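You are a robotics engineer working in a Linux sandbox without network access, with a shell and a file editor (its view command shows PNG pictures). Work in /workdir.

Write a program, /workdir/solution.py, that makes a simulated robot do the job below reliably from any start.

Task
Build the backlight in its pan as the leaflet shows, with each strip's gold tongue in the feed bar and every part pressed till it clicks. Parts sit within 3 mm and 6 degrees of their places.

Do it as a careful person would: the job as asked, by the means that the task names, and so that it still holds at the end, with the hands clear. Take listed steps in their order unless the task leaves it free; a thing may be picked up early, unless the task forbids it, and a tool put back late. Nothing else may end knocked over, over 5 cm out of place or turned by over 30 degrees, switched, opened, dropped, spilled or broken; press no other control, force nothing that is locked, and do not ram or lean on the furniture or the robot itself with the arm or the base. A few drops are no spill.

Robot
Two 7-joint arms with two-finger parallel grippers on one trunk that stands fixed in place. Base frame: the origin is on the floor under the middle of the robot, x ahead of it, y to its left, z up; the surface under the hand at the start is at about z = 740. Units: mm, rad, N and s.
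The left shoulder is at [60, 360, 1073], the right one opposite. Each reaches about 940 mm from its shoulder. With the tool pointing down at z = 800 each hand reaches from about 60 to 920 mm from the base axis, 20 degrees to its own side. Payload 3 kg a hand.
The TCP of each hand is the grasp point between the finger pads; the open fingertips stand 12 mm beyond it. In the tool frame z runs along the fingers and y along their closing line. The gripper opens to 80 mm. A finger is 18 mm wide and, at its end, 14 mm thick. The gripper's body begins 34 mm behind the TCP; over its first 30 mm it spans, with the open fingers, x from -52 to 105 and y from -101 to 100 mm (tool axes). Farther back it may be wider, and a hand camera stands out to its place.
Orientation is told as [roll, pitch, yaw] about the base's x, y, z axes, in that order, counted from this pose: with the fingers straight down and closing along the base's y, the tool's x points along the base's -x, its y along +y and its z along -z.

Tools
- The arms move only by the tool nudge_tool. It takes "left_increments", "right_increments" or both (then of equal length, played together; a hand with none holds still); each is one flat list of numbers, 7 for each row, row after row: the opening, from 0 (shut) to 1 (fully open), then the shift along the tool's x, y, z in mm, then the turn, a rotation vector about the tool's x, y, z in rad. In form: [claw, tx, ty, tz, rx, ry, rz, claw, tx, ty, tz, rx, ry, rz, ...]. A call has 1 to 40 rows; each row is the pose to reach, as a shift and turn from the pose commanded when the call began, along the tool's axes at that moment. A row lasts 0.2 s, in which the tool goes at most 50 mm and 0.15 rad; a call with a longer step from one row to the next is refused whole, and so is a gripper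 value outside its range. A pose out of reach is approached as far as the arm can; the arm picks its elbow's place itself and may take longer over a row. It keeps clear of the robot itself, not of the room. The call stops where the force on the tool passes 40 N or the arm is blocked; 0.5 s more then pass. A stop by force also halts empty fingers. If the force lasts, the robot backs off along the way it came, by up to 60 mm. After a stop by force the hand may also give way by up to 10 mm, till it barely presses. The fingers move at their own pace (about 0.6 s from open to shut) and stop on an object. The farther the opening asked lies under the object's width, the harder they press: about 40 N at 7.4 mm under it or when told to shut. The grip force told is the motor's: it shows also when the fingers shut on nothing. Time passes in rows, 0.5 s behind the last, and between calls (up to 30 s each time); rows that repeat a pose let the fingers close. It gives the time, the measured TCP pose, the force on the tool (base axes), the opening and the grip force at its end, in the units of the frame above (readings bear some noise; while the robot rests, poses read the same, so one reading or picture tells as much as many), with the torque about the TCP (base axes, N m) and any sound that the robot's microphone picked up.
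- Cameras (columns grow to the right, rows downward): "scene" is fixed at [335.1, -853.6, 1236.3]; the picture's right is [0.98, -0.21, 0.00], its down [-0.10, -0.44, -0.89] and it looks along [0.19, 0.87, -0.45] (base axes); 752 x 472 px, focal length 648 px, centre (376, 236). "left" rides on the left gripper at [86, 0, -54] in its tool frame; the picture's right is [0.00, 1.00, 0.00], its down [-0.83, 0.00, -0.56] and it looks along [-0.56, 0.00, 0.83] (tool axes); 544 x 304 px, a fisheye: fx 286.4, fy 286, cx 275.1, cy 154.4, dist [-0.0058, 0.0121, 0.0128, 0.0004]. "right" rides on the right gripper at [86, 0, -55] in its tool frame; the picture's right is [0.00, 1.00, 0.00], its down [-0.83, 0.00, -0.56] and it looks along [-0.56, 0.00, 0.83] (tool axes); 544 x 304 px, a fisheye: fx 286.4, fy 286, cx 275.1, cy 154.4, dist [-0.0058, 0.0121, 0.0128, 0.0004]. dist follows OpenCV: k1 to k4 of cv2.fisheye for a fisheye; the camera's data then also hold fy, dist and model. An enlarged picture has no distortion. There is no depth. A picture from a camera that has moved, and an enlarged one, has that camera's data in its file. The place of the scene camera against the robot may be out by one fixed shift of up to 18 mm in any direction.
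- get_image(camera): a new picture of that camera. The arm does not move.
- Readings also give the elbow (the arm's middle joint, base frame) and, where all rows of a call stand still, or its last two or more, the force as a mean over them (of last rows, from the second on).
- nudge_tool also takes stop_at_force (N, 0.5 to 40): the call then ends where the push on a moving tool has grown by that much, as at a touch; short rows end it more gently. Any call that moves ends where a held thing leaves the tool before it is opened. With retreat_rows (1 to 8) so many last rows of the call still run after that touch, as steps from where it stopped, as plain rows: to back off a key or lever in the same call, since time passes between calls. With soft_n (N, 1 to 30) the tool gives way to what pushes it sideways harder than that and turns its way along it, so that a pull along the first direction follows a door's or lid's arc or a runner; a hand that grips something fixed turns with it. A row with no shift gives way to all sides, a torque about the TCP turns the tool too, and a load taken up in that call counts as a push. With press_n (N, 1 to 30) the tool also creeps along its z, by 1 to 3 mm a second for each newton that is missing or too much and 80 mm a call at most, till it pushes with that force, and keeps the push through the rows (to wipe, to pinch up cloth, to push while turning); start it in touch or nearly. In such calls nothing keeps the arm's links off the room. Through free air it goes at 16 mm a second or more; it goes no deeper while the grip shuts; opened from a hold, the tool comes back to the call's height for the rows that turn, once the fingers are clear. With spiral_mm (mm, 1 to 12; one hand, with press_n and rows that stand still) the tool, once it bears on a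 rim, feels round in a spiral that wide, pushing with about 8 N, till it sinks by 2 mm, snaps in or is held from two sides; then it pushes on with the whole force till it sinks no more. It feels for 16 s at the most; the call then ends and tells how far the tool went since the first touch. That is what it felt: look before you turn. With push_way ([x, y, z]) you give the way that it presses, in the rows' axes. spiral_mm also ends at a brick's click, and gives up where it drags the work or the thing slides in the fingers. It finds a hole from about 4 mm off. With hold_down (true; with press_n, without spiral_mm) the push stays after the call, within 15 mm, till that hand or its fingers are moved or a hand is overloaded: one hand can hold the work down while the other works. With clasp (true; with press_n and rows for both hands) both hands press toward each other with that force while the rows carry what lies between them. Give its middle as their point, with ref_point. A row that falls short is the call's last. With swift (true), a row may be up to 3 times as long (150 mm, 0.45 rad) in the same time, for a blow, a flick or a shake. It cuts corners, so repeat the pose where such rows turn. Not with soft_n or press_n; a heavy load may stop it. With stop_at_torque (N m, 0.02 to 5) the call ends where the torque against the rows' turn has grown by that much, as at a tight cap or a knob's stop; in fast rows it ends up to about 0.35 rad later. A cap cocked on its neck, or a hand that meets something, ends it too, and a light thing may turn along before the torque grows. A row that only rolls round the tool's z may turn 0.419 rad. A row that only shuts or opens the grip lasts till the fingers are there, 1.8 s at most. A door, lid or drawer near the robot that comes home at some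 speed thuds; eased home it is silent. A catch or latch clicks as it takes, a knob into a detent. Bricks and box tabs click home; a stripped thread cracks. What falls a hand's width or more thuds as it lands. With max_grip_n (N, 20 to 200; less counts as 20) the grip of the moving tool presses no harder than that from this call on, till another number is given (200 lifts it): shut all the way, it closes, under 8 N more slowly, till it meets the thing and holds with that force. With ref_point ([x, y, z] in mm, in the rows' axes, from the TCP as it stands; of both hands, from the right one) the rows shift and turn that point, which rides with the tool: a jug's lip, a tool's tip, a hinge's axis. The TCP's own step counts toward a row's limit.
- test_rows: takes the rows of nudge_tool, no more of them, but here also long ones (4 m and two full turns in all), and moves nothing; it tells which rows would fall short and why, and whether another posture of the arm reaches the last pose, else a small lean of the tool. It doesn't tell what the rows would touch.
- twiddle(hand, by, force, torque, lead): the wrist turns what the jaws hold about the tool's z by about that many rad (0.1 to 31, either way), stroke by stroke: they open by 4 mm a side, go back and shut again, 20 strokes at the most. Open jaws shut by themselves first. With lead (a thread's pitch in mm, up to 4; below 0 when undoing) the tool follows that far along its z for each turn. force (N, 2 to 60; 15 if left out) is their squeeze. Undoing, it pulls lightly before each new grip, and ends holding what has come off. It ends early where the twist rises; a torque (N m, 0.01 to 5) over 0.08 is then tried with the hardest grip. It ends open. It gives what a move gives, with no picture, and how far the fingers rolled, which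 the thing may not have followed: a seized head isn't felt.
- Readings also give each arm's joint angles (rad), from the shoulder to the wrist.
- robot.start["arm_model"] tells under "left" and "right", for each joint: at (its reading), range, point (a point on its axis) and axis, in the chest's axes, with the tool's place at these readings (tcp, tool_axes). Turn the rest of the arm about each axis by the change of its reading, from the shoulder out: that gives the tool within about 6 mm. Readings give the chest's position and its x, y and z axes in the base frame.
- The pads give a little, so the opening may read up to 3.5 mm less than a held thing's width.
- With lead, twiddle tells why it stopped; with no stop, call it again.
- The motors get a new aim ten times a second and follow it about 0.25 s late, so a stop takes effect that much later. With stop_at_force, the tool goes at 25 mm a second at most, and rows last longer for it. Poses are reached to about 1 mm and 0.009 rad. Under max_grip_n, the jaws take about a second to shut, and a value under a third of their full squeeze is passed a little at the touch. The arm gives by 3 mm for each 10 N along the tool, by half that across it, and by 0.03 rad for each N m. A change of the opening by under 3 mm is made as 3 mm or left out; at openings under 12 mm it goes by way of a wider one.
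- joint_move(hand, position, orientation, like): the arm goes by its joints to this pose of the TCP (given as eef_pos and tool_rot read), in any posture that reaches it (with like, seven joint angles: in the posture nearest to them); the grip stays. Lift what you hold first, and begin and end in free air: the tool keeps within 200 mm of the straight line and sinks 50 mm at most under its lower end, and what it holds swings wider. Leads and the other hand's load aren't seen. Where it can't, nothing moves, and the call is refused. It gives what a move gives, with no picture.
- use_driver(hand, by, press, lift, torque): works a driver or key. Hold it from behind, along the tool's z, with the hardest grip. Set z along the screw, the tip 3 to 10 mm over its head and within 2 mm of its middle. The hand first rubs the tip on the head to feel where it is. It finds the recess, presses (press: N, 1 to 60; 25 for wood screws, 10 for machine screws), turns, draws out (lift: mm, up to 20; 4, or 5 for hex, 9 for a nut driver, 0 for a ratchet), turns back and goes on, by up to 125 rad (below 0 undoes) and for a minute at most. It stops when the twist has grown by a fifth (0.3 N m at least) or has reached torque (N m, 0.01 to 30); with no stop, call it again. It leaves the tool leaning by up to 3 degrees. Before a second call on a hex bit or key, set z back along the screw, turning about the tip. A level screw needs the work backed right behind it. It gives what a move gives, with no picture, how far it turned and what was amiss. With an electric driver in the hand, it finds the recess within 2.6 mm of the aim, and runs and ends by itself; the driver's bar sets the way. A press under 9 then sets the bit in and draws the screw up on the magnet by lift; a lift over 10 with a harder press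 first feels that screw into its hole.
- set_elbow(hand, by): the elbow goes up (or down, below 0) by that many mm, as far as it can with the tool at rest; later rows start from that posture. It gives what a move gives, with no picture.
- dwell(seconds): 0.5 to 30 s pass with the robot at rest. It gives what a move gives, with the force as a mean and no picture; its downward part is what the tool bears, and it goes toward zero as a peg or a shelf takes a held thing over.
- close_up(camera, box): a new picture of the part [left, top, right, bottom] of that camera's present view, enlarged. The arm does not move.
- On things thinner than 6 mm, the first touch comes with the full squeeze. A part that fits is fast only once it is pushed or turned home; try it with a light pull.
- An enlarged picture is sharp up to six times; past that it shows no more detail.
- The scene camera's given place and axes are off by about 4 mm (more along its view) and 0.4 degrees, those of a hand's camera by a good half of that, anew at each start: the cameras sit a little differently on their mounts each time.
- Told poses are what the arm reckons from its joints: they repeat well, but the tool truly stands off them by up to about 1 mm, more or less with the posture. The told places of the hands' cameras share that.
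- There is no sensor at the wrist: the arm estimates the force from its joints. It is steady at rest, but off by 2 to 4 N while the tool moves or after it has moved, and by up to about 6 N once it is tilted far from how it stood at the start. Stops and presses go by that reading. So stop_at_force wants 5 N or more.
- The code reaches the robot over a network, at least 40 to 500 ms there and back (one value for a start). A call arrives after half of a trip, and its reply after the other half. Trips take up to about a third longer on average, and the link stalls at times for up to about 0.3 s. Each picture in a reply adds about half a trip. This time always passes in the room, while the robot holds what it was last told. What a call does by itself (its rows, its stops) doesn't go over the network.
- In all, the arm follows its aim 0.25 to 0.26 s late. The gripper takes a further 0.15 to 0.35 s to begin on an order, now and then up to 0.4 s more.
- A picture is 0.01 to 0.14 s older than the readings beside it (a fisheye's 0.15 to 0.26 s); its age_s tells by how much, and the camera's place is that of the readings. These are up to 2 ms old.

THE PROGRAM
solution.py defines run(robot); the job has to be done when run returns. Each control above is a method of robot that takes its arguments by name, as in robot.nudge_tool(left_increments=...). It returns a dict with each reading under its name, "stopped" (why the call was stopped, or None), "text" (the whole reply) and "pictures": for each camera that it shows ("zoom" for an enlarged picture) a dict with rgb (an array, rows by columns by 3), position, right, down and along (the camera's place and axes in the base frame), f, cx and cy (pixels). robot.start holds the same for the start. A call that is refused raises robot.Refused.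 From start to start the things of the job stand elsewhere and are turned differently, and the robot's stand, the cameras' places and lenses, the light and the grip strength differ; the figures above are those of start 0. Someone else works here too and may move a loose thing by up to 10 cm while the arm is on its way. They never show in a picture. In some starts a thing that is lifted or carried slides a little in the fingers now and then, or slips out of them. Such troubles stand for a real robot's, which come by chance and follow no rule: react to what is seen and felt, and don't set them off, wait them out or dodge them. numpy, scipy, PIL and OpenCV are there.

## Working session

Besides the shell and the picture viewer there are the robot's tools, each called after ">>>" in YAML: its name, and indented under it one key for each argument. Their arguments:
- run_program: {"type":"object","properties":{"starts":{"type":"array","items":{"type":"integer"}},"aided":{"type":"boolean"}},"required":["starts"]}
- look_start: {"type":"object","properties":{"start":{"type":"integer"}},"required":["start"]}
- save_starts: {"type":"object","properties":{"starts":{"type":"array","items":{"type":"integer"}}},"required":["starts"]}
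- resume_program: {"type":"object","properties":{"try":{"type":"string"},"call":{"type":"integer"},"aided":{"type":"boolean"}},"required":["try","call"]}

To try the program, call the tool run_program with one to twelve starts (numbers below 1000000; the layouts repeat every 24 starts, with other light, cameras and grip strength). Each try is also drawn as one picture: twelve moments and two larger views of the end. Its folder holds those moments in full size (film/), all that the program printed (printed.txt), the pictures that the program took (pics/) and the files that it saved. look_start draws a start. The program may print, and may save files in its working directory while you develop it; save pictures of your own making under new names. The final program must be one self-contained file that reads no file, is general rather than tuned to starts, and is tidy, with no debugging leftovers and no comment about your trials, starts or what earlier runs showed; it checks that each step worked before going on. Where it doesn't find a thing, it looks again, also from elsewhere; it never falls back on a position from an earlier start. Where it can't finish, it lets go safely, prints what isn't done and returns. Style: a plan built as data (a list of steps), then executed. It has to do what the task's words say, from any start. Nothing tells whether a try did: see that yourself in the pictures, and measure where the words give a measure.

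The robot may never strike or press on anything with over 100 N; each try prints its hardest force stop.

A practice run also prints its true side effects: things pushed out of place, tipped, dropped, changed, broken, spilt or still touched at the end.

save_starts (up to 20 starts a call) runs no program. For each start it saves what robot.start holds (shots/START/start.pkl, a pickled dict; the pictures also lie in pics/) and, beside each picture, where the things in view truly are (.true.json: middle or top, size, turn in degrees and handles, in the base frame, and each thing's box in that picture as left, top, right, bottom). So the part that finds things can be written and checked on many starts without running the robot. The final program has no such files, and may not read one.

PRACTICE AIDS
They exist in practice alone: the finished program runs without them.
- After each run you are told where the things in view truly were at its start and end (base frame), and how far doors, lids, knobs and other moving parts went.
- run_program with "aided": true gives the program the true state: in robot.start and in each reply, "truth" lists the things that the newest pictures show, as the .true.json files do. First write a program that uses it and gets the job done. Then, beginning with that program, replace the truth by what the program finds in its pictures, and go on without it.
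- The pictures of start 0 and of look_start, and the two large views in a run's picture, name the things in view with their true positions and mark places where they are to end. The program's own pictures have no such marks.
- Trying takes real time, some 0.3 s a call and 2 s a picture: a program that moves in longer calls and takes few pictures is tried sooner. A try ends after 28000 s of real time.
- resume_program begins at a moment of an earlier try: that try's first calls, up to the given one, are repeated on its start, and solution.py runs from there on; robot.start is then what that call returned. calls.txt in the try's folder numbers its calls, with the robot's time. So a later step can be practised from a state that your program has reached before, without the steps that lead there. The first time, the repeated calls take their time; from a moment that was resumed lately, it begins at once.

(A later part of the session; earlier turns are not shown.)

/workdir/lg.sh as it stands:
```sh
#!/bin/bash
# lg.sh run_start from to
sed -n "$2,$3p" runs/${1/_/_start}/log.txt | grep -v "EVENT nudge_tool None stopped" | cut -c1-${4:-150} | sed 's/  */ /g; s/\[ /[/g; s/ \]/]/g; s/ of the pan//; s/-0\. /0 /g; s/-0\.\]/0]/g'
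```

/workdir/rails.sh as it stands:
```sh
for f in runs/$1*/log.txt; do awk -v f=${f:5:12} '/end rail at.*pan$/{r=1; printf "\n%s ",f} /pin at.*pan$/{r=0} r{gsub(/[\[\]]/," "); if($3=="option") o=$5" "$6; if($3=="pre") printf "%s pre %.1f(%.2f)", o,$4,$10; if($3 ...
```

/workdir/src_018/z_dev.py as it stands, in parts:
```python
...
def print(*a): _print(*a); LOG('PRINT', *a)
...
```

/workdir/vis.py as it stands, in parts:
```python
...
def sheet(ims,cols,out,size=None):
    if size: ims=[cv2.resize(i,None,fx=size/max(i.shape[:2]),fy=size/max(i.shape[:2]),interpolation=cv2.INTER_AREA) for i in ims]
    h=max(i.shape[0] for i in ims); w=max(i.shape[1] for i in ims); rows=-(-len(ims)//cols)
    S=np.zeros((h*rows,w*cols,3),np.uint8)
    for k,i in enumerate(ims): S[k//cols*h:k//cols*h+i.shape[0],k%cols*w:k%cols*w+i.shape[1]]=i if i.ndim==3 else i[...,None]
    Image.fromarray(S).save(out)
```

```bash
cd /workdir; bash rails.sh 022; echo; grep -h "thread" runs/022_*/log.txt | cut -c1-130 | head -40
```

```text
022_start11/ right -12. pre 0.6(0.97) g 0.2 | v93 h 0.0,0.9 p -0.1 d 2.3@0.3 P-0.0
022_start11/ right -40. pre 0.5(0.91) g 0.1 | v95 h -2.3,4.7 p -0.1 d 5.2@-0.8 | v96 h -0.2,0.8 p 0.6 d 13.1@-0.8 | v97 h -1.6,2.4 p 0.9 d 9.8@-0.7 | v98 h 1.2,-1.5 p -0.2 d 8.3@1.4 | v99 h -0.6,0.0 p 0.1 d 8.0@-2.1 | v100 h 0.6,-
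022_start11/ right 70. pre -0.5(0.96) g 0.1 | v115 h 0.1,-0.3 p -0.0 d 0.5@0.2 P0.2
022_start19/ right -70. pre -0.1(0.94) g 0.0 | v85 h -0.0,-0.1 p -0.4 d 0.8@0.2 P0.1
022_start19/ right -14.36 pre 0.1(0.94) g -0.1 | v87 h 0.2,1.0 p 1.2 d 2.4@1.2 P-0.3
022_start21/ right -12. pre -0.5(0.92) g -0.1 | v82 h 0.7,2.3 p 0.6 d 3.6@0.2 | v83 h 0.2,1.6 p 0.3 d 5.0@0.9 | v84 h 0.4,-1.0 p -0.1 d 4.2@-0.6 | v85 h 0.2,-0.3 p -0.9 d 3.4@2.2 | v86 h 0.2,0.2 p 0.7 d 7.2@-2.3 | v87 h -1.0,-2.4 
022_start21/ right 70. pre -0.7(0.94) g 0.4 | v89 h -0.4,-0.4 p 0.6 d -0.4@0.2 P-0.1
022_start3/l right -12. pre 0.9(0.90) g 0.0 | v83 h 0.4,-5.2 p -0.5 p 0.1
022_start3/l right 12. pre -0.5(0.91) g 0.1 | v95 h -0.2,0.7 p 0.1 d 1.2@-0.3 P-0.3
022_start3/l right -40. pre 0.5(0.88) g -0.1 | v97 h 0.4,-0.4 p 0.1 d 0.8@0.2 P0.2
022_start8/l right -12. pre 1.0(0.98) g 0.3 | v101 h 0.5,3.4 p -0.1 d 4.4@0.1 | v102 h 0.2,-0.5 p -0.5 d 3.8@1.2 | v103 h 0.2,-0.6 p 0.6 d 3.2@-0.3 | v104 h 0.1,-0.4 p -0.9 d 2.5@2.3 P-0.0
022_start8/l right -40. pre 0.6(0.98) g 0.1 | v106 h -0.1,3.5 p 0.7 d 5.0@0.1 | v107 h -1.6,-0.6 p 0.4 d 5.7@0.8 | v108 h 0.3,-0.7 p 0.3 d 4.3@-1.1 | v109 h -0.1,1.7 p 0.1 p -0.1
022_start8/l right 70. pre 0.1(0.95) g -0.0 | v121 h -1.8,2.5 p 0.5 d 2.3@-1.6 P0.1
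022_start9/l right 42.36 pre 0.5(0.96) g -0.0 | v84 h 0.1,0.2 p -0.3 d 1.3@0.7 P-0.9
022_start9/l right -12. pre 1.4(0.94) g -0.0 | v86 h -0.2,-0.0 p -0.5 d 1.1@0.6 P0.0

[v93 c492]   thread [ 0.49 -0.21  4.13 -0.1   3.36 -1.54] [ 3.3 -0.3 -0.9]
[v95 c526]   thread [-0.81 -0.18  5.13  2.1  -1.83  1.65] [-1.4 -2.6  2.5]
[v96 c537]   thread [-0.93  0.57 14.64 -2.08 51.07  1.3 ] [ 1.5 -0.4 -0.4]
[v97 c547]   thread [-0.05 -0.55  9.79  5.98 16.58 -0.85] [-0.5 -2.8 15.3]
[v98 c557]   thread [ 1.11  0.11 12.68  2.89 46.09  2.2 ] [ 0.5 -1.1  2. ]
[v99 c568]   thread [-3.35  0.04 12.48  5.51 56.01 -2.62] [ 1.9 -1.  -0.6]
[v100 c577]   thread [-1.7   0.14  5.72  0.43 17.11  1.67] [-6.6 -6.3  8.7]
[v101 c590]   thread [-0.85 -0.35  4.37  2.39  0.03  4.88] [0.3 1.6 1.7]
[v102 c602]   thread [ 1.7   0.17 13.62 -7.02 35.17  1.41] [-0.7 -1.8  1.9]
[v103 c610]   thread [-4.8   0.38 13.64 -1.03 60.07 -0.02] [ 1.3 -0.4 -0.4]
[v115 c666]   thread [-0.64 -0.18  3.74  4.88  4.61  3.77] [ 2.9 -1.3 -0.6]
[v85 c422]   thread [-0.24  0.41  3.92 -3.72  2.98 -0.99] [1.  1.4 1. ]
[v87 c460]   thread [ 2.04 -0.05  4.26  4.17 -0.79 -0.42] [-1.4  0.3  0.5]
[v82 c427]   thread [ 0.24  0.15  4.    3.48  8.78 -2.25] [ 0.8 -0.2  1.2]
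[v83 c437]   thread [ 1.89  0.45  5.89 -1.83 12.53  0.21] [1.  2.  4.9]
[v84 c450]   thread [ 0.24  0.15  4.76 -0.46  0.55  2.44] [ 2.1 -0.1  2.3]
[v85 c461]   thread [ 2.77  0.48  3.82  0.23  4.88 -1.69] [-1.  -0.1  1.3]
[v86 c474]   thread [0.02 0.55 7.16 2.43 3.21 1.86] [ 0.9 -0.3  8.6]
[v87 c486]   thread [ 1.51  0.96  4.97 -3.13 -1.29  0.12] [-1.3 -3.1  2.3]
[v89 c523]   thread [-0.8   0.12  3.72  1.19  1.24 -1.69] [-0.2  1.   0.8]
[v95 c507]   thread [-0.77 -0.    3.75  7.16  1.66 -3.57] [-0.3 -0.5  0.2]
[v97 c543]   thread [ 0.18 -0.06  3.72 -0.9   4.22  0.84] [0.3 0.7 0.6]
[v101 c498]   thread [ 0.69  0.14  5.06 -0.66  3.57  2.05] [ 2.8 -2.5  5.6]
[v102 c506]   thread [ 1.2  -0.51  5.08  5.58  2.45  1.22] [-0.5 -1.3  3. ]
[v103 c517]   thread [ 0.42  0.23  3.9   3.06 -0.49  0.62] [ 2.  -1.5  0.6]
[v104 c527]   thread [ 1.98 -0.16  3.87 -0.66  7.68 -0.61] [ 2.6 -0.1  1.8]
[v106 c557]   thread [ 0.98 -0.2   4.78 -2.27  2.92 -1.66] [-0.2 -0.9  1.6]
[v107 c564]   thread [ 1.86 -0.38  5.5  -1.42 16.36  3.4 ] [0.4 1.  7. ]
[v108 c574]   thread [-1.17 -0.29  4.33  7.51  5.    1.98] [-2.4 -2.   1.2]
[v109 c587]   thread [ 0.13 -1.39  6.27 -1.58 23.86  1.98] [-21.7  -3.8  14.8]
[v121 c647]   thread [-1.35 -0.03  4.46 -3.56 -0.43  0.59] [-0.3 -2.9  5. ]
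[v84 c460]   thread [ 0.7   0.15  3.96 -0.55  4.91 -2.28] [-0.6  1.6  0.1]
[v86 c492]   thread [-0.43  0.01  4.05 -0.85  2.03 -4.48] [1.2 0.4 0.5]
```

```bash
cd /workdir; for s in 2 18 12 1 8 21; do echo "== $s"; grep -n "PRINT\|EVENT" runs/022_start$s/log.txt | cut -c1-220 | head -14; done
```

```text
== 2
60:[v56 c198] PRINT support pin at (0, -5) of the pan: the left arm does not get to its goal
99:[v81 c325] PRINT support pin at (-48, 75) of the pan: the left arm does not get to its goal
124:[v103 c424] PRINT support pin at (-48, 75) of the pan: the right arm was stopped in row 2 (right hand): the force on the tool passed its limit at 40 N (the readings are from after the stop); the commanded pose is now
160:[v123 c526] EVENT nudge_tool None stopped in row 22 (right hand): the held thing left the tool; the commanded pose is now the measured one
161:[v123 c526] PRINT support pin at (-48, -85) of the pan: the right arm was stopped in row 22 (right hand): the held thing left the tool; the commanded pose is now the measured one
162:[v123 c527] EVENT nudge_tool thud None
177:[v151 c588] PRINT support pin at (-48, -85) of the pan: no support pin is to be seen
192:[v179 c648] PRINT support pin at (-48, -85) of the pan: no support pin is to be seen
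206:[v207 c709] PRINT support pin at (-48, -85) of the pan: no support pin is to be seen
223:[v235 c771] PRINT support pin at (-48, -85) of the pan: no support pin is to be seen
238:[v263 c834] PRINT support pin at (-48, -85) of the pan: no support pin is to be seen
== 18
59:[v57 c216] EVENT nudge_tool thud None
60:[v57 c217] EVENT nudge_tool thud None
112:[v77 c374] PRINT support pin at (-48, -85) of the pan: no support pin is to be seen
126:[v105 c436] PRINT support pin at (-48, -85) of the pan: no support pin is to be seen
140:[v133 c498] PRINT support pin at (-48, -85) of the pan: no support pin is to be seen
156:[v161 c560] PRINT support pin at (-48, -85) of the pan: no support pin is to be seen
170:[v189 c621] PRINT support pin at (-48, -85) of the pan: no support pin is to be seen
185:[v217 c684] PRINT support pin at (-48, -85) of the pan: no support pin is to be seen
== 12
92:[v70 c312] PRINT support pin at (-48, 75) of the pan: the right arm does not get to its goal
122:[v91 c405] EVENT nudge_tool thud None
124:[v91 c405] PRINT support pin at (-48, -85) of the pan: the support pin is not rightly in the fingers
139:[v119 c469] PRINT support pin at (-48, -85) of the pan: no support pin is to be seen
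155:[v147 c532] PRINT support pin at (-48, -85) of the pan: no support pin is to be seen
170:[v175 c596] PRINT support pin at (-48, -85) of the pan: no support pin is to be seen
181:[v203 c656] PRINT support pin at (-48, -85) of the pan: no support pin is to be seen
192:[v231 c716] PRINT support pin at (-48, -85) of the pan: no support pin is to be seen
== 1
113:[v78 c377] PRINT support pin at (-48, -85) of the pan: the fingers met something on their way down to the support pin
122:[v90 c415] PRINT support pin at (-48, -85) of the pan: the fingers met something on their way down to the support pin
132:[v103 c451] PRINT support pin at (-48, -85) of the pan: the fingers met something on their way down to the support pin
141:[v115 c488] PRINT support pin at (-48, -85) of the pan: the fingers met something on their way down to the support pin
150:[v127 c528] PRINT support pin at (-48, -85) of the pan: the fingers met something on their way down to the support pin
159:[v139 c566] PRINT support pin at (-48, -85) of the pan: the fingers met something on their way down to the support pin
== 8
20:[v31 c76] PRINT prep Trouble('the support pin is no longer where it was seen')
83:[v67 c296] EVENT nudge_tool None stopped in row 11 (right hand): the held thing left the tool; the commanded pose is now the measured one
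84:[v67 c296] PRINT support pin at (-48, 75) of the pan: the right arm was stopped in row 11 (right hand): the held thing left the tool; the commanded pose is now the measured one
179:[v109 c590] PRINT end rail at (0, -152) of the pan: the right arm was stopped in row 2 (right hand): the force on the tool passed its limit at 42 N (the readings are from after the stop); the commanded pose is now th
== 21
```

```bash
cd /workdir; ./lg.sh 022_2 44 60 170; echo ...; ./lg.sh 022_2 86 162 170 | grep -v parked
```

```text
[v54 c166] at [-0.01 -0.15 -0.23 -5. -2. 0.2]
[v54 c167] gripped 11.8 [0. -0.2 0. 0 0. 0]
[v55 c170] hold [0. 0 0.66 0 0. 0.] 0.87
[v55 c170] pan [-0.08 0.05 -0.09 0. 0. -0.37] 0.76
[v55 c174] down 0.52 [0.36 -0.22 0.51 -7. -2. 0.02] 1
[v55 c179] press 24 -0.28 [0.64 0.13] 1 [-1.5 -0.6 3.9]
[v55 c180] support pin at (0, -5)
[v55 c181] parked right [1.91 1.04 -2.4 2.77 0.64 1.32 -0.98]
[v55 c182] untangled [-0.14 -0.8 -0.25 2.81 -0.2 1.12 -0.23] [0.2 0.3 0.2 0. 0. 2.]
[v55 c182] option 22.32 left [-9.31 15.54] [-223.01 -134.35 3.81 3.12 0.85] [-170.78 -32.08 21.69 -0.52 -0.47]
[v55 c183] left hand would fall short: row 5 (row 5: the arm would meet the robot's body; short by 16.0 mm and 0.0 rad; another posture of the arm reaches the last po
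[v55 c184] left hand would fall short: row 5 (row 5: the arm would meet the robot's body; short by 16.0 mm and 0.0 rad; no clear posture reaches the last pose from he
[v55 c184] option 23.01 left [-9.56 14.47] [-221.94 -134.38 4.06 3.12 0.75] [-169.31 -32.92 22.3 -0.52 -0.42]
[v56 c188] pre [0.43 -0.33 0.45 0. 0. 0] 0.82
[v56 c193] at [0.31 0.4 -0.4 -0.69 -3. 2.9]
[v56 c194] gripped 11.8 [0. 0.51 0.14 0 0 0.]
[v56 c198] PRINT support pin at (0, -5): the left arm does not get to its goal
...
[v80 c299] pan [-0.2 -0.31 -0.04 0. 0. -0.2] 0.83
[v80 c302] down 1.28 [0.43 -0.08 1.28 0. 0. 1.56] 2
[v80 c307] press 24 -0.43 [1.16 0.6] 1 [0.2 -2.6 3.2]
[v80 c308] support pin at (-48, 75)
[v80 c310] untangled [-0.14 -0.8 -0.25 2.81 -0.2 1.13 -0.23] [-0.2 0.2 0.4 2. 1. -2.]
[v80 c310] option 22.53 left [-9.31 15.54] [-223.4 -132.83 3.81 3.11 0.85] [-170.78 -32.08 21.69 -0.52 -0.47]
[v80 c311] left hand would fall short: row 5 (row 5: the arm would meet the robot's body; short by 17.0 mm and 0.0 rad; another posture of the arm reaches the last po
[v80 c312] left hand would fall short: row 5 (row 5: the arm would meet the robot's body; short by 17.0 mm and 0.0 rad; no clear posture reaches the last pose from he
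[v80 c312] option 23.33 left [-9.56 14.47] [-222.34 -132.86 4.06 3.11 0.75] [-169.31 -32.92 22.3 -0.52 -0.42]
[v81 c316] pre [0.99 -0.03 0.13 0 0 0.] 0.93
[v81 c320] at [0.49 0 0.25 -2.09 -2.99 -3.14]
[v81 c321] gripped 11.8 [-0.07 -0.14 -0.07 4.61 -6. 3.67]
[v81 c325] PRINT support pin at (-48, 75): the left arm does not get to its goal
[v86 c349] untangled [-0.02 -0.83 -0.37 2.8 -0.3 1.15 -0.15] [0.2 0.4 -0.1 -2. 0. -2.]
[v91 c359] pan [0.27 -0.07 0. 0. 0. 0.1] 0.86
[v91 c359] survey trip(4,-194,12) trip(4,194,12) trip(4,240,12) trip(4,286,12) bar(-166,130,13) rail(2,-241,0) rail(80,-279,0) pin(-132,-163,0) pin(-219,-134,-7) 5
[v91 c359] support pin at (-48, 75)
[v93 c363] pin [-133.03 -163.25 6.5] [0.99 -0.1 0.] 0.87
[v95 c367] pin [-219.53 -134.4 -5.5] [-1. 0 0.] 0.91
[v95 c367] option 30.17 right [-6.7 7.35] [-137.23 -161.65 13.2 2.78 0.] [-145. -254.5 13.2 -1.57 0.]
[v96 c371] pre [0.77 0.26 -0.2 0 0. 0.] 1.0
[v96 c376] at [-0.07 -0.14 -0.01 0 -5. -1.44]
[v96 c377] gripped 12.0 [-0.07 0.06 0. 0. 0 0]
[v98 c388] pin [-145.51 -250.55 6.5] [0.01 1. 0.] 0.8
[v98 c388] option 12.31 right [-9.56 14.47] [-145.5 -247.78 16.06 1.56 0.75] [-169.12 -79.14 22.41 -0.52 -0.42]
[v99 c391] pre [0.46 -0.49 0.14 0. 0. 0] 0.83
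[v99 c399] at [0.1 0.34 -0.42 -1.97 1.01 -3.25]
[v99 c400] gripped 12.0 [-0.07 0.31 0.07 0 0. 0.]
[v100 c404] hold [-0.17 0 -0.16 0 0. 0.] 0.66
[v100 c404] holder [-0.58 0.37 -0.14] 0.94 0.4
[v100 c409] down 1.38 [0.48 0.03 1.3 -0.36 2.78 4.79] 3
[v102 c415] pin [-165.42 -81.29 13.88] [0. 0. 1.] 1.0
[v102 c415] option 1.77 right [0. 20.5] [-165.42 -81.29 22.68 -0.52 0] [-48. 75. 25.3 0. 0]
[v103 c418] pre [0.22 -0.21 -0.27 0. 0. 0.] 0.97
[v103 c422] at [-0.21 0.06 -0.79 -2. 1. 1.6]
[v103 c423] gripped 14.4 [-0.09 -0.01 0.1 -0.01 1.99 3.]
[v103 c424] PRINT support pin at (-48, 75): the right arm was stopped in row 2 (right hand): the force on the tool passed its limit at 40 N (the readings are f
[v108 c438] untangled [-0.14 -0.8 -0.26 2.81 -0.2 1.12 -0.24] [0. 0. 0.1 4.01 -3.99 4.01]
[v113 c448] pan [-0.07 0.07 0. 0. 0. 0.18] 0.89
[v113 c448] survey trip(4,-194,12) trip(4,194,12) trip(4,240,12) trip(4,286,12) bar(-166,130,12) rail(2,-241,0) rail(80,-278,0) pin(-165,-82,0) pin(-220,-136,-18) 5
[v113 c448] support pin at (-48, 75)
[v115 c453] pin [-165.92 -81.49 13.97] [0. 0. 1.] 0.99
[v117 c457] pin [-219.58 -134.14 -5.5] [-1. 0 0.] 0.91
[v117 c457] option 1.71 right [0. 20.5] [-165.92 -81.49 22.77 0. 0] [-48. 75. 25.3 0. 0]
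[v118 c460] pre [0.53 -0.22 -0.18 0. 0. 0.] 0.97
[v118 c463] at [-0.2 0.93 -0.26 -0.01 -7. -3.]
[v118 c464] gripped 11.6 [0. 0.83 0 0 0. 0]
[v119 c467] hold [0.01 0. 1.25 0. 0. 0.] 0.91
[v119 c467] pan [0.33 -0.11 -0.07 0. 0. 0.37] 0.84
[v119 c470] down 0.61 [0.2 -0.05 0.6 -0.01 0. -2.09] 3
[v119 c475] press 24 -0.2 [0.89 -0.05] 1 [1. -2.8 1.7]
[v119 c476] support pin at (-48, -85)
[v119 c478] untangled [-0.14 -0.8 -0.25 2.81 -0.2 1.12 -0.24] [0.1 0.3 0. -2. 2. 3.]
[v119 c478] option 23.38 left [-9.31 15.54] [-223.83 -133.97 3.81 -3.14 0.85] [-170.78 -32.08 21.69 -0.52 -0.47]
[v119 c479] left hand would fall short: row 5 (row 5: the arm would meet the robot's body; short by 27.0 mm and 0.0 rad; another posture of the arm reaches the last p
[v119 c480] left hand would fall short: row 5 (row 5: the arm would meet the robot's body; short by 27.0 mm and 0.0 rad; no clear posture reaches the last pose from h
[v119 c480] option 24.02 left [-9.56 14.47] [-222.76 -133.97 4.06 -3.14 0.75] [-169.31 -32.92 22.3 -0.52 -0.42]
[v119 c481] left hand would fall short: row 4 (row 4: the arm would meet the other arm; short by 40.0 mm and 0.175 rad; another posture of the arm reaches the last po
[v119 c482] left hand would fall short: row 4 (row 4: the arm would meet the other arm; short by 40.0 mm and 0.175 rad; another posture of the arm reaches the last po
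[v119 c482] option 32.7 left [-6.7 11.7] [-219.99 -133.96 1.2 0. 0.] [-145. -250. 13.2 -1.57 0.]
[v120 c486] pre [0.43 -0.06 -0.39 0 0 0] 1.0
[v120 c495] at [-0.34 -0.16 -0.24 2. 0.01 5.12]
[v120 c496] gripped 12.0 [0. -0.05 0 0. 0 0]
[v122 c510] pin [-145.3 -249.97 6.5] [0 1. 0.] 0.81
[v122 c510] option 12.14 right [-9.56 14.47] [-145.31 -247.19 16.06 1.57 0.75] [-169.31 -32.92 22.3 -0.52 -0.42]
[v123 c513] pre [0.56 -0.68 0.17 0. 0. 0.] 0.83
[v123 c523] at [0.48 0.64 0.34 -0.71 7.02 6.07]
[v123 c524] gripped 12.0 [-0.21 0.56 0.08 7.58 -4.96 3.7]
[v123 c526] PRINT support pin at (-48, -85): the right arm was stopped in row 22 (right hand): the held thing left the tool; the commanded pose is now the meas
[v123 c527] EVENT nudge_tool thud None
```

```bash
cd /workdir; ./lg.sh 022_18 28 62 170| grep -v parked; echo ======; ./lg.sh 022_12 80 124 170 | grep -v parked
```

```text
[v42 c129] pan [0.02 -0.07 0. 0. 0. -0.98] 0.7
[v42 c129] survey trip(4,-194,13) trip(4,194,12) trip(4,240,12) trip(4,286,12) bar(-166,130,12) rail(2,-242,0) rail(2,-288,0) pin(-126,-128,0) pin(-123,-252,0) pin(-1
[v42 c129] support pin at (48, 75)
[v44 c133] pin [-122.87 -251.78 6.5] [0.53 -0.85 0.] 0.91
[v46 c137] pin [-166.72 -262.02 6.5] [0.46 -0.89 0.] 0.91
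[v48 c141] pin [-127.29 -128.91 6.5] [1. -0.03 0.] 0.96
[v50 c145] pin [-181.56 -84.85 11.79] [0. 0. 1.] 0.96
[v52 c149] pin [-166.17 -2.74 11.71] [0. 0. 1.] 0.98
[v52 c149] option 0.69 right [0. 20.5] [-166.17 -2.74 20.51 0.79 0] [48. 75. 25.3 0. 0]
[v53 c152] pre [0.25 0.07 -0.49 0. 0. 0.] 0.99
[v53 c162] at [0.37 0. 0.64 -6.99 -2.02 6.59]
[v53 c163] gripped 12.2 [-0.14 0.08 -1. 0. 0 0.]
[v54 c166] hold [0. -0.01 2.07 0. 0 0] 0.92
[v54 c166] pan [0.18 -0.22 0.22 0. 0. 0.03] 0.64
[v54 c171] down 1.18 [0.33 0.43 1.18 2.01 -1.02 2.52] 0
[v54 c176] press 24 -0.45 [0.8 0.6] 1 [-0.7 0.4 2.6]
[v54 c177] support pin at (48, -85)
[v54 c177] option 0.56 right [0. 20.5] [-181.74 -84.63 20.59 0.26 0] [48. -85. 25.3 0. 0]
[v55 c180] pre [0.47 0.21 -0.47 0. 0. 0.] 1.0
[v55 c183] at [-0.11 0.51 -0.16 2. 0. 0.2]
[v55 c184] gripped 12.2 [0.1 0.5 0.1 0. 0 0]
[v56 c187] hold [0 0. 0.55 0. 0. 0] 0.96
[v56 c187] pan [-0.63 -0.23 0.05 0. 0. -0.01] 0.74
[v56 c192] down 1.12 [0.23 0.26 1.12 0. 2. -2.06] 1
[v56 c197] press 24 -0.19 [0.92 0.33] 1 [-2.2 -0.6 3.8]
[v56 c198] support pin at (0, -5)
[v56 c198] option 30.2 right [-6.7 11.7] [-118.61 -248.97 13.2 0.56 0.] [-179.5 -220. 13.2 -3.14 0.]
[v57 c201] pre [0.64 0.7 -0.15 0 0 0] 0.99
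[v57 c206] at [0.01 -0.57 -0.09 -5. 5. -0.55]
[v57 c207] gripped 20.2 [0.08 -1.36 0.1 2. -1. 0]
[v57 c216] EVENT nudge_tool thud None
[v57 c217] EVENT nudge_tool thud None
[v59 c224] untangled [-0.01 -0.84 -0.38 2.81 -0.3 1.15 -0.14] [0.1 0.3 0.4 1.99 -5. -2.99]
======
[v65 c274] option 29.6 left [-6.7 7.35] [-168.4 24.35 13.2 -1.27 0] [-145. -254.5 13.2 -1.57 0.]
[v66 c277] pre [0.16 -0.68 0. 0. 0. 0] 0.87
[v66 c281] at [0.12 -0.25 -0.39 3. 0.01 4.9]
[v66 c282] gripped 11.7 [-0.03 -0.02 0 0. 0. 0.]
[v68 c294] pin [-146.05 -250.99 6.5] [-0.03 1. 0.] 0.83
[v68 c294] option 11.45 right [-9.56 14.47] [-146.13 -248.22 16.06 1.6 0.75] [-169.31 -217.14 22.36 -0.52 -0.42]
[v69 c297] pre [0.99 0 0.15 0. 0. 0.] 0.95
[v69 c303] at [0 -0.83 -0.32 -2.09 0. -2.05]
[v69 c304] gripped 12.0 [0.01 -0.66 0.15 -6.14 0.97 6.59]
[v70 c308] hold [0.05 0. 0.05 0. 0 0.] 0.77
[v70 c308] holder [0 0. 0.] 0.0 0.4
[v70 c312] PRINT support pin at (-48, 75): the right arm does not get to its goal
[v80 c341] pan [0.35 0.88 0. 0. 0. -1.19] 0.82
[v80 c341] survey trip(4,-194,12) trip(4,194,12) trip(4,240,12) trip(4,286,12) bar(-166,130,12) rail(1,-242,0) rail(2,-288,0) pin(-147,-252,0) pin(-145,-58,0) 5
[v80 c341] support pin at (-48, 75)
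[v82 c345] pin [-143.97 -58.14 6.5] [0.57 -0.82 0.] 0.94
[v82 c347] untangled [-0.16 -0.8 -0.24 2.81 -0.19 1.12 -0.25] [0.1 0.6 0. -2. -2. -2.]
[v84 c351] pin [-145.9 -252.31 6.5] [-0.03 1. 0.] 0.81
[v84 c351] option 24.08 right [-9.56 14.47] [-145.99 -249.54 16.06 1.6 0.75] [-169.84 -127.38 22.68 0 -0.42]
[v85 c354] pre [0.94 -0.23 0.3 0. 0 0] 0.94
[v85 c360] at [0.19 -0.12 -0.06 -5.69 1. 1.81]
[v85 c361] gripped 12.0 [-0.07 -0.16 -0.07 -1. 0. 0]
[v86 c364] hold [-0.12 0. -0.12 0 0. 0.] 0.67
[v86 c364] holder [-0.28 -0.59 -0.22] 0.97 0.4
[v86 c365] down 0.91 [0.73 0.47 0.68 -7.2 -4.21 0.63] 3
[v88 c371] pin [-165.15 -127.85 14.42] [0. 0. 1.] 0.96
[v88 c371] option 1.02 right [0. 20.5] [-165.15 -127.85 23.22 0. 0] [-48. 75. 25.3 0 0]
[v89 c374] pre [0.04 0.09 -0.41 0. 0. 0.] 0.94
[v89 c379] at [0.15 -0.09 -0.36 2.99 5. 1.99]
[v89 c380] gripped 12.0 [0.1 -0.06 0. 0. 0 0]
[v90 c383] hold [-0.01 0. 1.29 0. 0 0] 0.64
[v90 c383] pan [-0.46 -0.47 -0.01 0. 0. 0.28] 0.87
[v90 c388] down 0.71 [0.66 -0.64 0.71 7. -3.01 -1.36] 3
[v90 c393] press 24 0.46 [0.12 0.23] 0 [1.5 0.3 0.4]
[v90 c397] press 30 -0.54 [0.92 0.63] 1 [-1.4 1. 0.6]
[v90 c398] support pin at (-48, -85)
[v90 c398] option 31.25 right [-6.7 7.35] [-145.05 -53.4 13.2 1.91 0] [-145. -254.5 13.2 -1.57 0.]
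[v91 c401] pre [0.52 -0.16 -0.57 0. 0. 0] 1.0
[v91 c404] at [0.18 -0.06 0.27 4. 3. -0.93]
[v91 c405] EVENT nudge_tool thud None
[v91 c405] gripped 0.0 [0.13 0.04 0.1 0. 0 0.]
[v91 c405] PRINT support pin at (-48, -85): the support pin is not rightly in the fingers
```

```bash
cd /workdir; ls runs/022_start12 | grep -v "^v" ; sed -n '400,407p' runs/022_start12/calls.txt | cut -c1-400; sed -n '522,529p' runs/022_start2/calls.txt | cut -c1-300; cat x_probe.py; cat sh.py; cat dev.py
```

```text
calls.txt
film
film.png
log.txt
pics
printed.txt
solution.py
400 824.3 s nudge_tool
401 824.7 s close_up
402 826.3 s nudge_tool
403 828.7 s nudge_tool
404 830.7 s nudge_tool
405 832.7 s nudge_tool
406 833.7 s nudge_tool
407 839.7 s nudge_tool
522 1071.7 s nudge_tool
523 1073.9 s nudge_tool
524 1075.9 s nudge_tool
525 1077.9 s nudge_tool
526 1083.4 s nudge_tool
527 1087.6 s nudge_tool
528 1087.8 s close_up
529 1090.8 s nudge_tool

def _run(robot):
    s = robot.start; print(s['text'][:900])
    R = frame((0,0,0), *s['right_tool_rot'][::-1])[:3,:3] if 'right_tool_rot' in s else frame(pitch=-.42)[:3,:3]
    d = R.T @ (0,0,-1.) * (-1,1,-1)
    for k in range(2):
        r = robot.nudge_tool(right_increments=[float(x) for i in range(1,6) for x in (0,*(d*2*i),0,0,0)], stop_at_force=10); print(r['text'][:900])
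    B.append(type('J',(),{'seated':[]}))
from dev import *
import sys
ims=[]
for a in sys.argv[3:]:
    s,i=a.split(':')
    im=draw(lv(s,int(i)),[]); cv2.putText(im,a,(5,25),0,.8,(255,255,0),2); ims.append(im)
sheet(ims,int(sys.argv[1]),'/workdir/pics/a.png',int(sys.argv[2]))
import glob,pickle,time
exec(''.join(open(f).read() for f in sorted(glob.glob('/workdir/src/[a-y]_*.py'))))
from vis import load,sheet
np.set_printoptions(precision=2,suppress=True,linewidth=200)
def told(p): T=np.eye(4); T[:3]=np.column_stack([p['right'],p['down'],p['along'],p['position']]); return T
def readpose(r,h): return frame(r[h+'_eef_pos'],*r[h+'_tool_rot'][::-1])
def tmount(s,h):
    d=pickle.load(open(f'/workdir/shots/{s}/start.pkl','rb')); return inv(readpose(d,h))@told(d['pictures'][h])
def mkview(p,h,tm,mount=None): return View(p,readpose(p['read'],h),tm if mount is None else mount,p['read'][h+'_gripper_width'],1)
def draw(view,items,k=1,crop=False):
    im=cv2.resize(np.clip(255*(view.rgb/255)**.8,0,255).astype(np.uint8),None,fx=k,fy=k,interpolation=cv2.INTER_CUBIC); U=[]
    for pose,shape in items:
        T=inv(view.camera)@pose; e=Edges(view,T,shape,.6); ok=(e.weight>.3)&(abs(e.misses(T))<3)
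        for u,o in zip(view.pixels(apply(T,e.points)),ok):
            u=(u+.5)*k-.5; U.append(u); cv2.circle(im,tuple(np.rint(u).astype(int)),1 if k>1 else 0,(0,255,255) if o else (255,0,0),-1)
    if crop and U:
        a=np.maximum(np.min(U,0)-25,0).astype(int); b=(np.max(U,0)+25).astype(int); im=im[a[1]:b[1],a[0]:b[0]]
    return im[::-1,::-1].copy()

NOM=np.array([[0,0.827,0.5622,-85.62],[1,0,0,0],[0,0.5622,-0.827,54.16],[0,0,0,1]])
def six(E): return np.r_[E[:3,3],Rotation.from_matrix(E[:3,:3]).as_rotvec()*1e3]
def LOG(*a): print(*[np.round(x, 2) if isinstance(x, (float, np.floating, np.ndarray, list)) else x for x in a])
SHOW=[0]
def DEBUG(name,pan,found):
    if SHOW[0]: print(name,(lambda t:' '.join(t.split()).replace('[ ','['))(' | '.join(f"{(inv(pan)@p)[:3,3].round().astype(int)} {np.degrees(angles(p)).round().astype(int)} {s:.2f}" for p,s in sorted(found,key=lambda r:-r[1])[:SHOW[0]])))
def rd(n): return glob.glob(f'/workdir/runs/{n}*' if '_' not in n else f'/workdir/runs/{n.replace("_","_start")}')[0]
def lv(run,i):
    d=pickle.load(open(f'{rd(run)}/v{i:03d}.pkl','rb')); d['rgb']=cv2.imdecode(d['png'],1)
    v=View(d,d['hand'],d['mount'],d['opening'],d['gain']); v.pan=d['pan']; v.side=d['side']; return v
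def show(run,ids,cols=4,size=450):
    ims=[]
    for i in ids:
        im=draw(lv(run,i),[]); cv2.putText(im,str(i),(5,25),0,.8,(255,255,0),2); ims.append(im)
    sheet(ims,cols,'/workdir/pics/a.png',size)
```

```bash
cd /workdir; export OMP_NUM_THREADS=1 OPENBLAS_NUM_THREADS=1; ./lg.sh 022_1 107 159 150 | grep -v "parked\|untangled\|survey\| pan "; python3 sh.py 3 400 022_1:76 022_1:77 022_1:78 022_12:91 022_18:57 022_2:123
```

```text
[v78 c358] down 1.32 [0.47 -0.22 1.32 2. -3.99 -1.6] 3
[v78 c363] press 24 0.53 [0.73 0.93] 1 [0.5 -1.6 2.8]
[v78 c364] support pin at (-48, -85)
[v78 c364] option 63.52 right [-6.7 7.2] [-115.36 -67.71 13.2 -3.1 0] [-160. -254.5 13.2 -1.57 0.]
[v78 c377] at [0.24 0.14 7.8 3. 2. 2.41]
[v78 c377] PRINT support pin at (-48, -85): the fingers met something on their way down to the support pin
[v88 c400] support pin at (-48, -85)
[v90 c405] pin [-110.44 -67.23 6.5] [1. 0.03 0.] 0.98
[v90 c405] option 71.1 right [-6.7 7.2] [-114.93 -67.37 13.2 -3.11 0] [-145. -254.5 13.2 -1.57 0.]
[v90 c415] at [0.02 -0.35 7.8 -2. 2. 0.84]
[v90 c415] PRINT support pin at (-48, -85): the fingers met something on their way down to the support pin
[v100 c438] support pin at (-48, -85)
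[v102 c443] pin [-110.33 -67.24 6.5] [1. 0.04 0.] 0.97
[v102 c443] option 72.27 right [-6.7 11.7] [-110.16 -71.73 13.2 -1.53 0.] [-145. -269.5 13.2 -1.57 0]
[v103 c446] pre [0.12 -0.77 -0.08 0. 0 0] 0.93
[v103 c451] at [-0.61 -0.34 25.91 -5. 2.01 -2.19]
[v103 c451] PRINT support pin at (-48, -85): the fingers met something on their way down to the support pin
[v113 c473] support pin at (-48, -85)
[v115 c478] pin [-110.51 -67.31 6.5] [1. 0.03 0.] 0.98
[v115 c478] option 73.48 right [-6.7 7.35] [-114.82 -68.61 13.2 -2.85 0] [-145. -254.5 13.2 -1.57 0.]
[v115 c488] at [-0.2 0.44 7.8 5. -1.99 2.66]
[v115 c488] PRINT support pin at (-48, -85): the fingers met something on their way down to the support pin
[v125 c511] support pin at (-48, -85)
[v127 c516] pin [-110.4 -67.09 6.5] [1. 0.04 0.] 0.98
[v127 c516] option 76.8 right [-6.7 7.2] [-114.89 -67.27 13.2 -3.1 0] [-160. -254.5 13.2 -1.57 0.]
[v127 c528] at [-0.05 1.05 7.5 -3. 3. -0.7]
[v127 c528] PRINT support pin at (-48, -85): the fingers met something on their way down to the support pin
[v137 c551] support pin at (-48, -85)
[v139 c556] pin [-110.39 -66.99 6.5] [1. 0.03 0.] 0.96
[v139 c556] option 78.14 right [-8.55 11.66] [-110.44 -67. 15.05 -3.11 -0.25] [-175. -280.04 15.05 -1.57 -0.25]
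[v139 c566] at [1.5 -0.44 7.3 3. 2. 3.92]
[v139 c566] PRINT support pin at (-48, -85): the fingers met something on their way down to the support pin
```

View /workdir/pics/a.png

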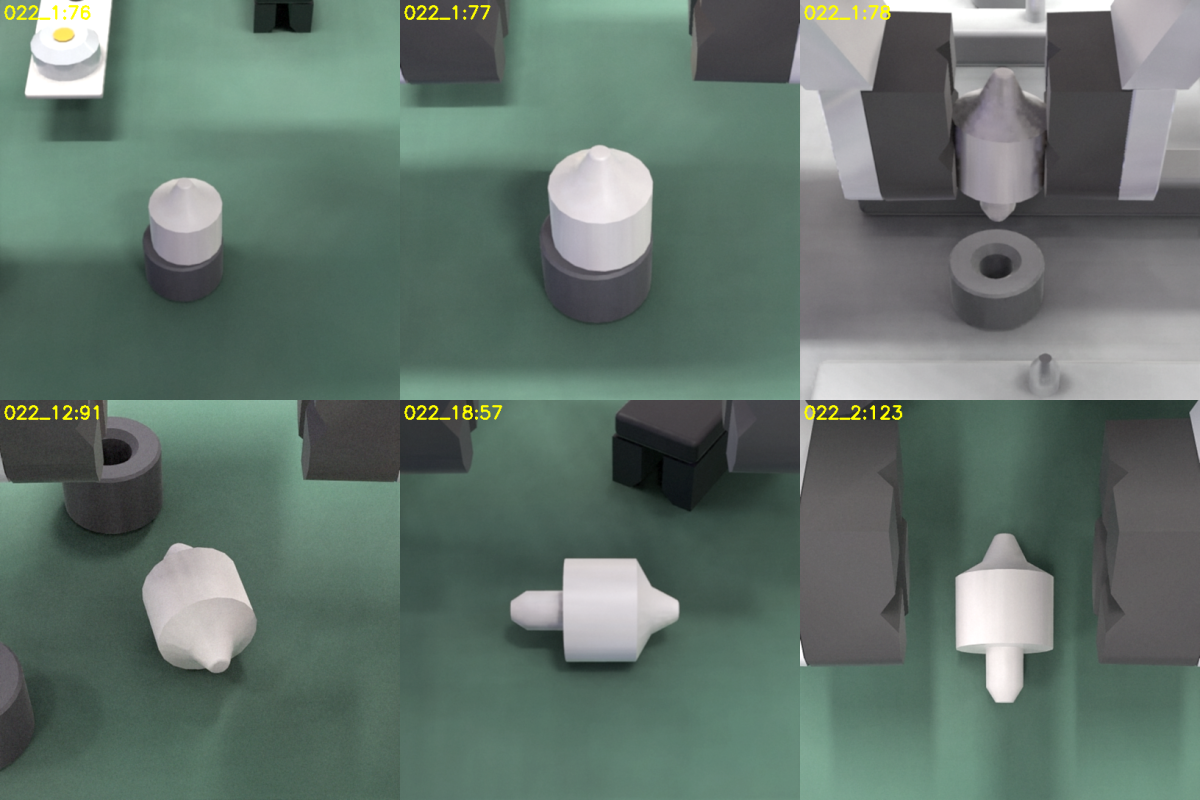

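```bash
cd /workdir; cat > solution.py <<'E'
def run(robot):
    def go(w, n=3, **k):
        r = robot.nudge_tool(right_increments=[w/80,0,0,0,0,0,0]*n, **k); print(w, r['t'] if 't' in r else '', r['right_gripper_width'], r['right_finger_force'], r.get('heard'), r['stopped'])
    def pic(): robot.close_up(camera='right', box=[195,20,355,180])
    print(robot.start['text'][:300])
    pic(); go(14); pic(); go(10); pic(); go(0); pic()
E
```

```text
(no output)
```

>>> resume_program:
  try: "022_start12"
  call: 404

```text
start 12: the program ran to its end; ended at 838 s after 7 calls; force stops 0; side effects: bl pin0 is still touched; picture: runs/023_start12/film.png
truly, at the start (base frame, mm): green feed bar middle [369.0, 140.0, 769.0], turned 0.0 degrees; short light strip middle [539.0, 204.0, 768.0], turned 0.0 degrees; short light strip middle [539.0, 250.0, 768.0], turned 180.0 degrees; short light strip middle [539.0, 296.0, 768.0], turned 0.0 degrees; short light strip middle [539.0, -184.0, 768.0], turned 180.0 degrees; white support pin middle [406.0, -104.0, 763.0], turned 84.0 degrees; white support pin middle [382.0, -168.0, 763.0], turned -114.0 degrees; white support pin middle [342.0, -10.0, 763.0], turned 113.0 degrees; white support pin middle [406.0, 30.0, 763.0], turned 9.0 degrees; white support pin middle [377.0, 2.0, 763.0], turned 17.0 degrees; black end rail middle [537.0, -232.0, 758.0], turned -90.0 degrees; black end rail middle [537.0, -278.0, 758.0], turned -90.0 degrees; blue screen spray middle [372.0, -340.0, 795.0], turned -90.0 degrees; backlight pan middle [535.0, 10.0, 765.0], turned -90.0 degrees; green polish jar middle [372.0, 362.0, 769.0], turned -90.0 degrees; purple screen cloth middle [513.0, -400.0, 759.0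], its own corners [[445.0, -309.0, 759.0], [518.0, -392.0, 741.0], [566.0, -446.0, 741.0], [541.0, -297.0, 740.0]], 24% lying open
truly, at the end (base frame, mm): green feed bar middle [369.0, 140.0, 769.0], turned 0.0 degrees; short light strip middle [539.0, 204.0, 768.0], turned 0.0 degrees; short light strip middle [539.0, 250.0, 768.0], turned 180.0 degrees; short light strip middle [539.0, 296.0, 768.0], turned 0.0 degrees; short light strip middle [539.0, -184.0, 768.0], turned 180.0 degrees; white support pin middle [391.0, -46.0, 759.0], turned -4.0 degrees; white support pin middle [583.0, -75.0, 768.0], turned -84.0 degrees; white support pin middle [583.0, 85.0, 768.0], turned 115.0 degrees; white support pin middle [487.0, 85.0, 768.0], turned 170.0 degrees; white support pin middle [535.0, 5.0, 768.0], turned 25.0 degrees; black end rail middle [537.0, -232.0, 758.0], turned -90.0 degrees; black end rail middle [537.0, -278.0, 758.0], turned -90.0 degrees; backlight pan middle [535.0, 10.0, 765.0], turned -90.0 degrees; green job board middle [607.0, 10.0, 752.0], turned -90.0 degrees; red screen brush middle [368.0, 422.0, 785.0], turned -90.0 degrees; blue screen spray middle [372.0, -340.0, 795.0], turned -90.0 degrees
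t: 830.7
left_eef_pos: [340.0, 480.2, 1050.1]
left_tool_rot: [-0.002, 0.0, -0.002]
left_ft_force: [-0.6, 1.7, -1.7]
left_ft_torque: [-0.07, 0.0, 0.09]
left_gripper_width: 59.7
left_finger_force: 0.0
left_joint angles: [-0.159, -0.799, -0.237, 2.812, -0.187, 1.122, -0.246]
left_elbow: [-112.0, 352.0,
14 833.0 14.4 2.1 None None
10 835.3 13.8 17.8 None None
0 837.3 14.1 38.1 None None
```

```bash
cd /workdir; ls runs/023_start12/pics; python3 -c "
from vis import sheet
import cv2,glob
sheet([cv2.imread(f)[::-1,::-1,::-1].copy() for f in sorted(glob.glob('runs/023_start12/pics/*zoom*.png'))[-4:]],4,'pics/a.png',350)"
```

```text
454_zoom.json
454_zoom.png
456_zoom.json
456_zoom.png
458_zoom.json
458_zoom.png
460_zoom.json
460_zoom.png
```

View /workdir/pics/a.png

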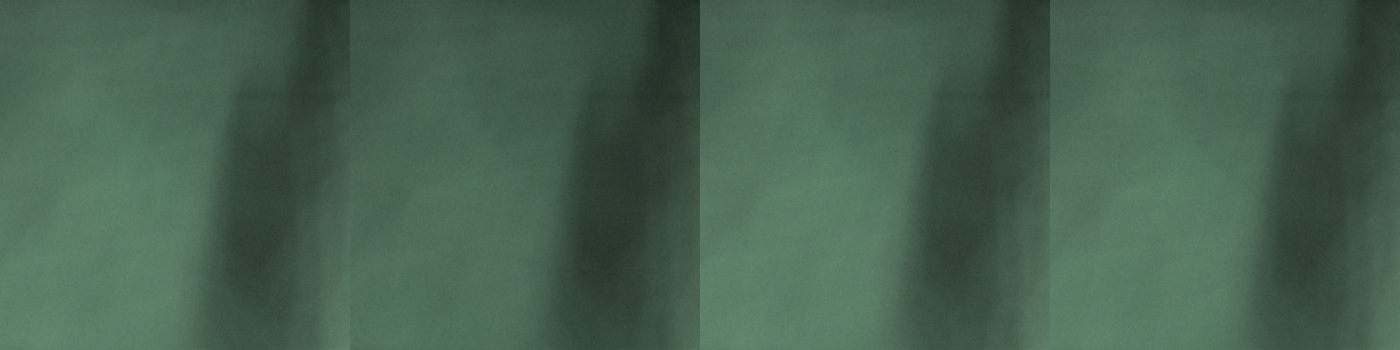

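```bash
cd /workdir; cat > solution.py <<'E'
def run(robot):
    def go(w, rows, **k):
        r = robot.nudge_tool(right_increments=[x for row in rows for x in [w/80,*row]], **k); print(w, r['t'] if 't' in r else '', r['right_gripper_width'], r['right_finger_force'], r.get('heard'), r['stopped'])
    def pic(): robot.close_up(camera='right', box=[225,204,325,304])
    pic()
    for k in range(5):
        go(0, [[0,0,0,0,0,0]]*10); pic()
E
```

```text
(no output)
```

>>> resume_program:
  try: "022_start2"
  call: 525

```text
start 2: the program ran to its end; ended at 1095 s after 11 calls; force stops 1, the hardest at 40 N; side effects: bl pin4 is still touched; picture: runs/024_start2/film.png
truly, at the start (base frame, mm): green feed bar middle [319.0, 40.0, 769.0], turned 0.0 degrees; short light strip middle [489.0, 104.0, 768.0], turned 0.0 degrees; short light strip middle [489.0, 150.0, 768.0], turned -180.0 degrees; short light strip middle [489.0, 196.0, 768.0], turned 0.0 degrees; short light strip middle [489.0, -284.0, 768.0], turned -180.0 degrees; white support pin middle [288.0, -9.0, 763.0], turned -94.0 degrees; white support pin middle [359.0, -244.0, 763.0], turned -108.0 degrees; white support pin middle [375.0, -360.0, 763.0], turned 87.0 degrees; white support pin middle [350.0, -144.0, 763.0], turned 156.0 degrees; white support pin middle [266.0, -224.0, 746.0], turned 88.0 degrees; black end rail middle [487.0, -332.0, 758.0], turned -90.0 degrees; black end rail middle [565.0, -369.0, 758.0], turned 94.0 degrees; backlight leaflet middle [732.0, -90.0, 885.0], turned -90.0 degrees; backlight pan middle [485.0, -90.0, 765.0], turned -90.0 degrees; screen care caddy middle [502.0, 335.0, 755.0], turned -90.0 degrees; green job board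 middle [557.0, -90.0, 752.0], turned -90.0 degrees
truly, at the end (base frame, mm): green feed bar middle [319.0, 40.0, 769.0], turned 0.0 degrees; short light strip middle [489.0, 104.0, 768.0], turned 0.0 degrees; short light strip middle [489.0, 150.0, 768.0], turned -180.0 degrees; short light strip middle [489.0, 196.0, 768.0], turned 0.0 degrees; short light strip middle [489.0, -284.0, 768.0], turned -180.0 degrees; white support pin middle [533.0, -15.0, 768.0], turned -79.0 degrees; white support pin middle [437.0, -15.0, 768.0], turned -129.0 degrees; white support pin middle [533.0, -175.0, 768.0], turned 73.0 degrees; white support pin middle [485.0, -95.0, 768.0], turned 128.0 degrees; white support pin middle [340.0, -341.0, 783.0], turned 0.0 degrees; black end rail middle [487.0, -332.0, 758.0], turned -90.0 degrees; black end rail middle [565.0, -369.0, 758.0], turned 94.0 degrees; blue screen spray middle [322.0, -440.0, 795.0], turned -90.0 degrees; yellow swab tube middle [318.0, -498.0, 780.0], turned -90.0 degrees; purple screen cloth middle [463.0, -500.0, 759.0], its own corners [[395.0, -409.0, 759.0], [468.0, -491.0, 741.0], [516.0, -545.0, 741.0], [492.0, -397.0, 740.0]], 24% lying open; backlight pan middle [485.0, -90.0, 765.0], turned -90.0 degrees
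0 1081.2 12.0 28.9 None None
0 1084.4 12.0 29.0 None None
0 1087.8 12.0 28.6 None None
0 1091.0 12.0 29.2 None None
0 1094.2 12.0 29.1 None None
```

```bash
cd /workdir; cat > zs.py <<'E'
from vis import sheet
import cv2,glob,sys
n=int(sys.argv[2])
sheet([cv2.imread(f)[::-1,::-1,::-1].copy() for f in sorted(glob.glob(f'runs/{sys.argv[1]}*/pics/*zoom*.png'))[-n:]],min(n,6),'pics/a.png',int(sys.argv[3]))
E
python3 zs.py 024 6 260
```

```text
(no output)
```

View /workdir/pics/a.png

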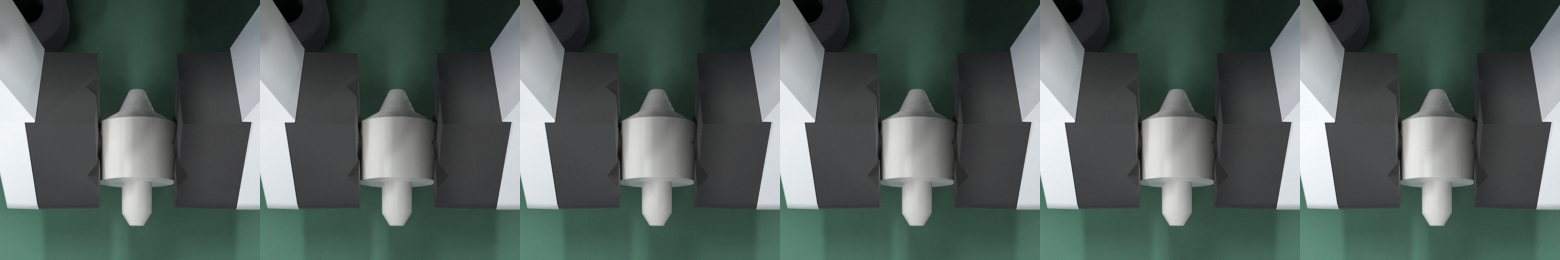

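```bash
cd /workdir; cat > solution.py <<'E'
def run(robot):
    print(robot.start['text'][:1500].replace('\n',' | '))
    robot.get_image(camera='scene')
E
```

```text
(no output)
```

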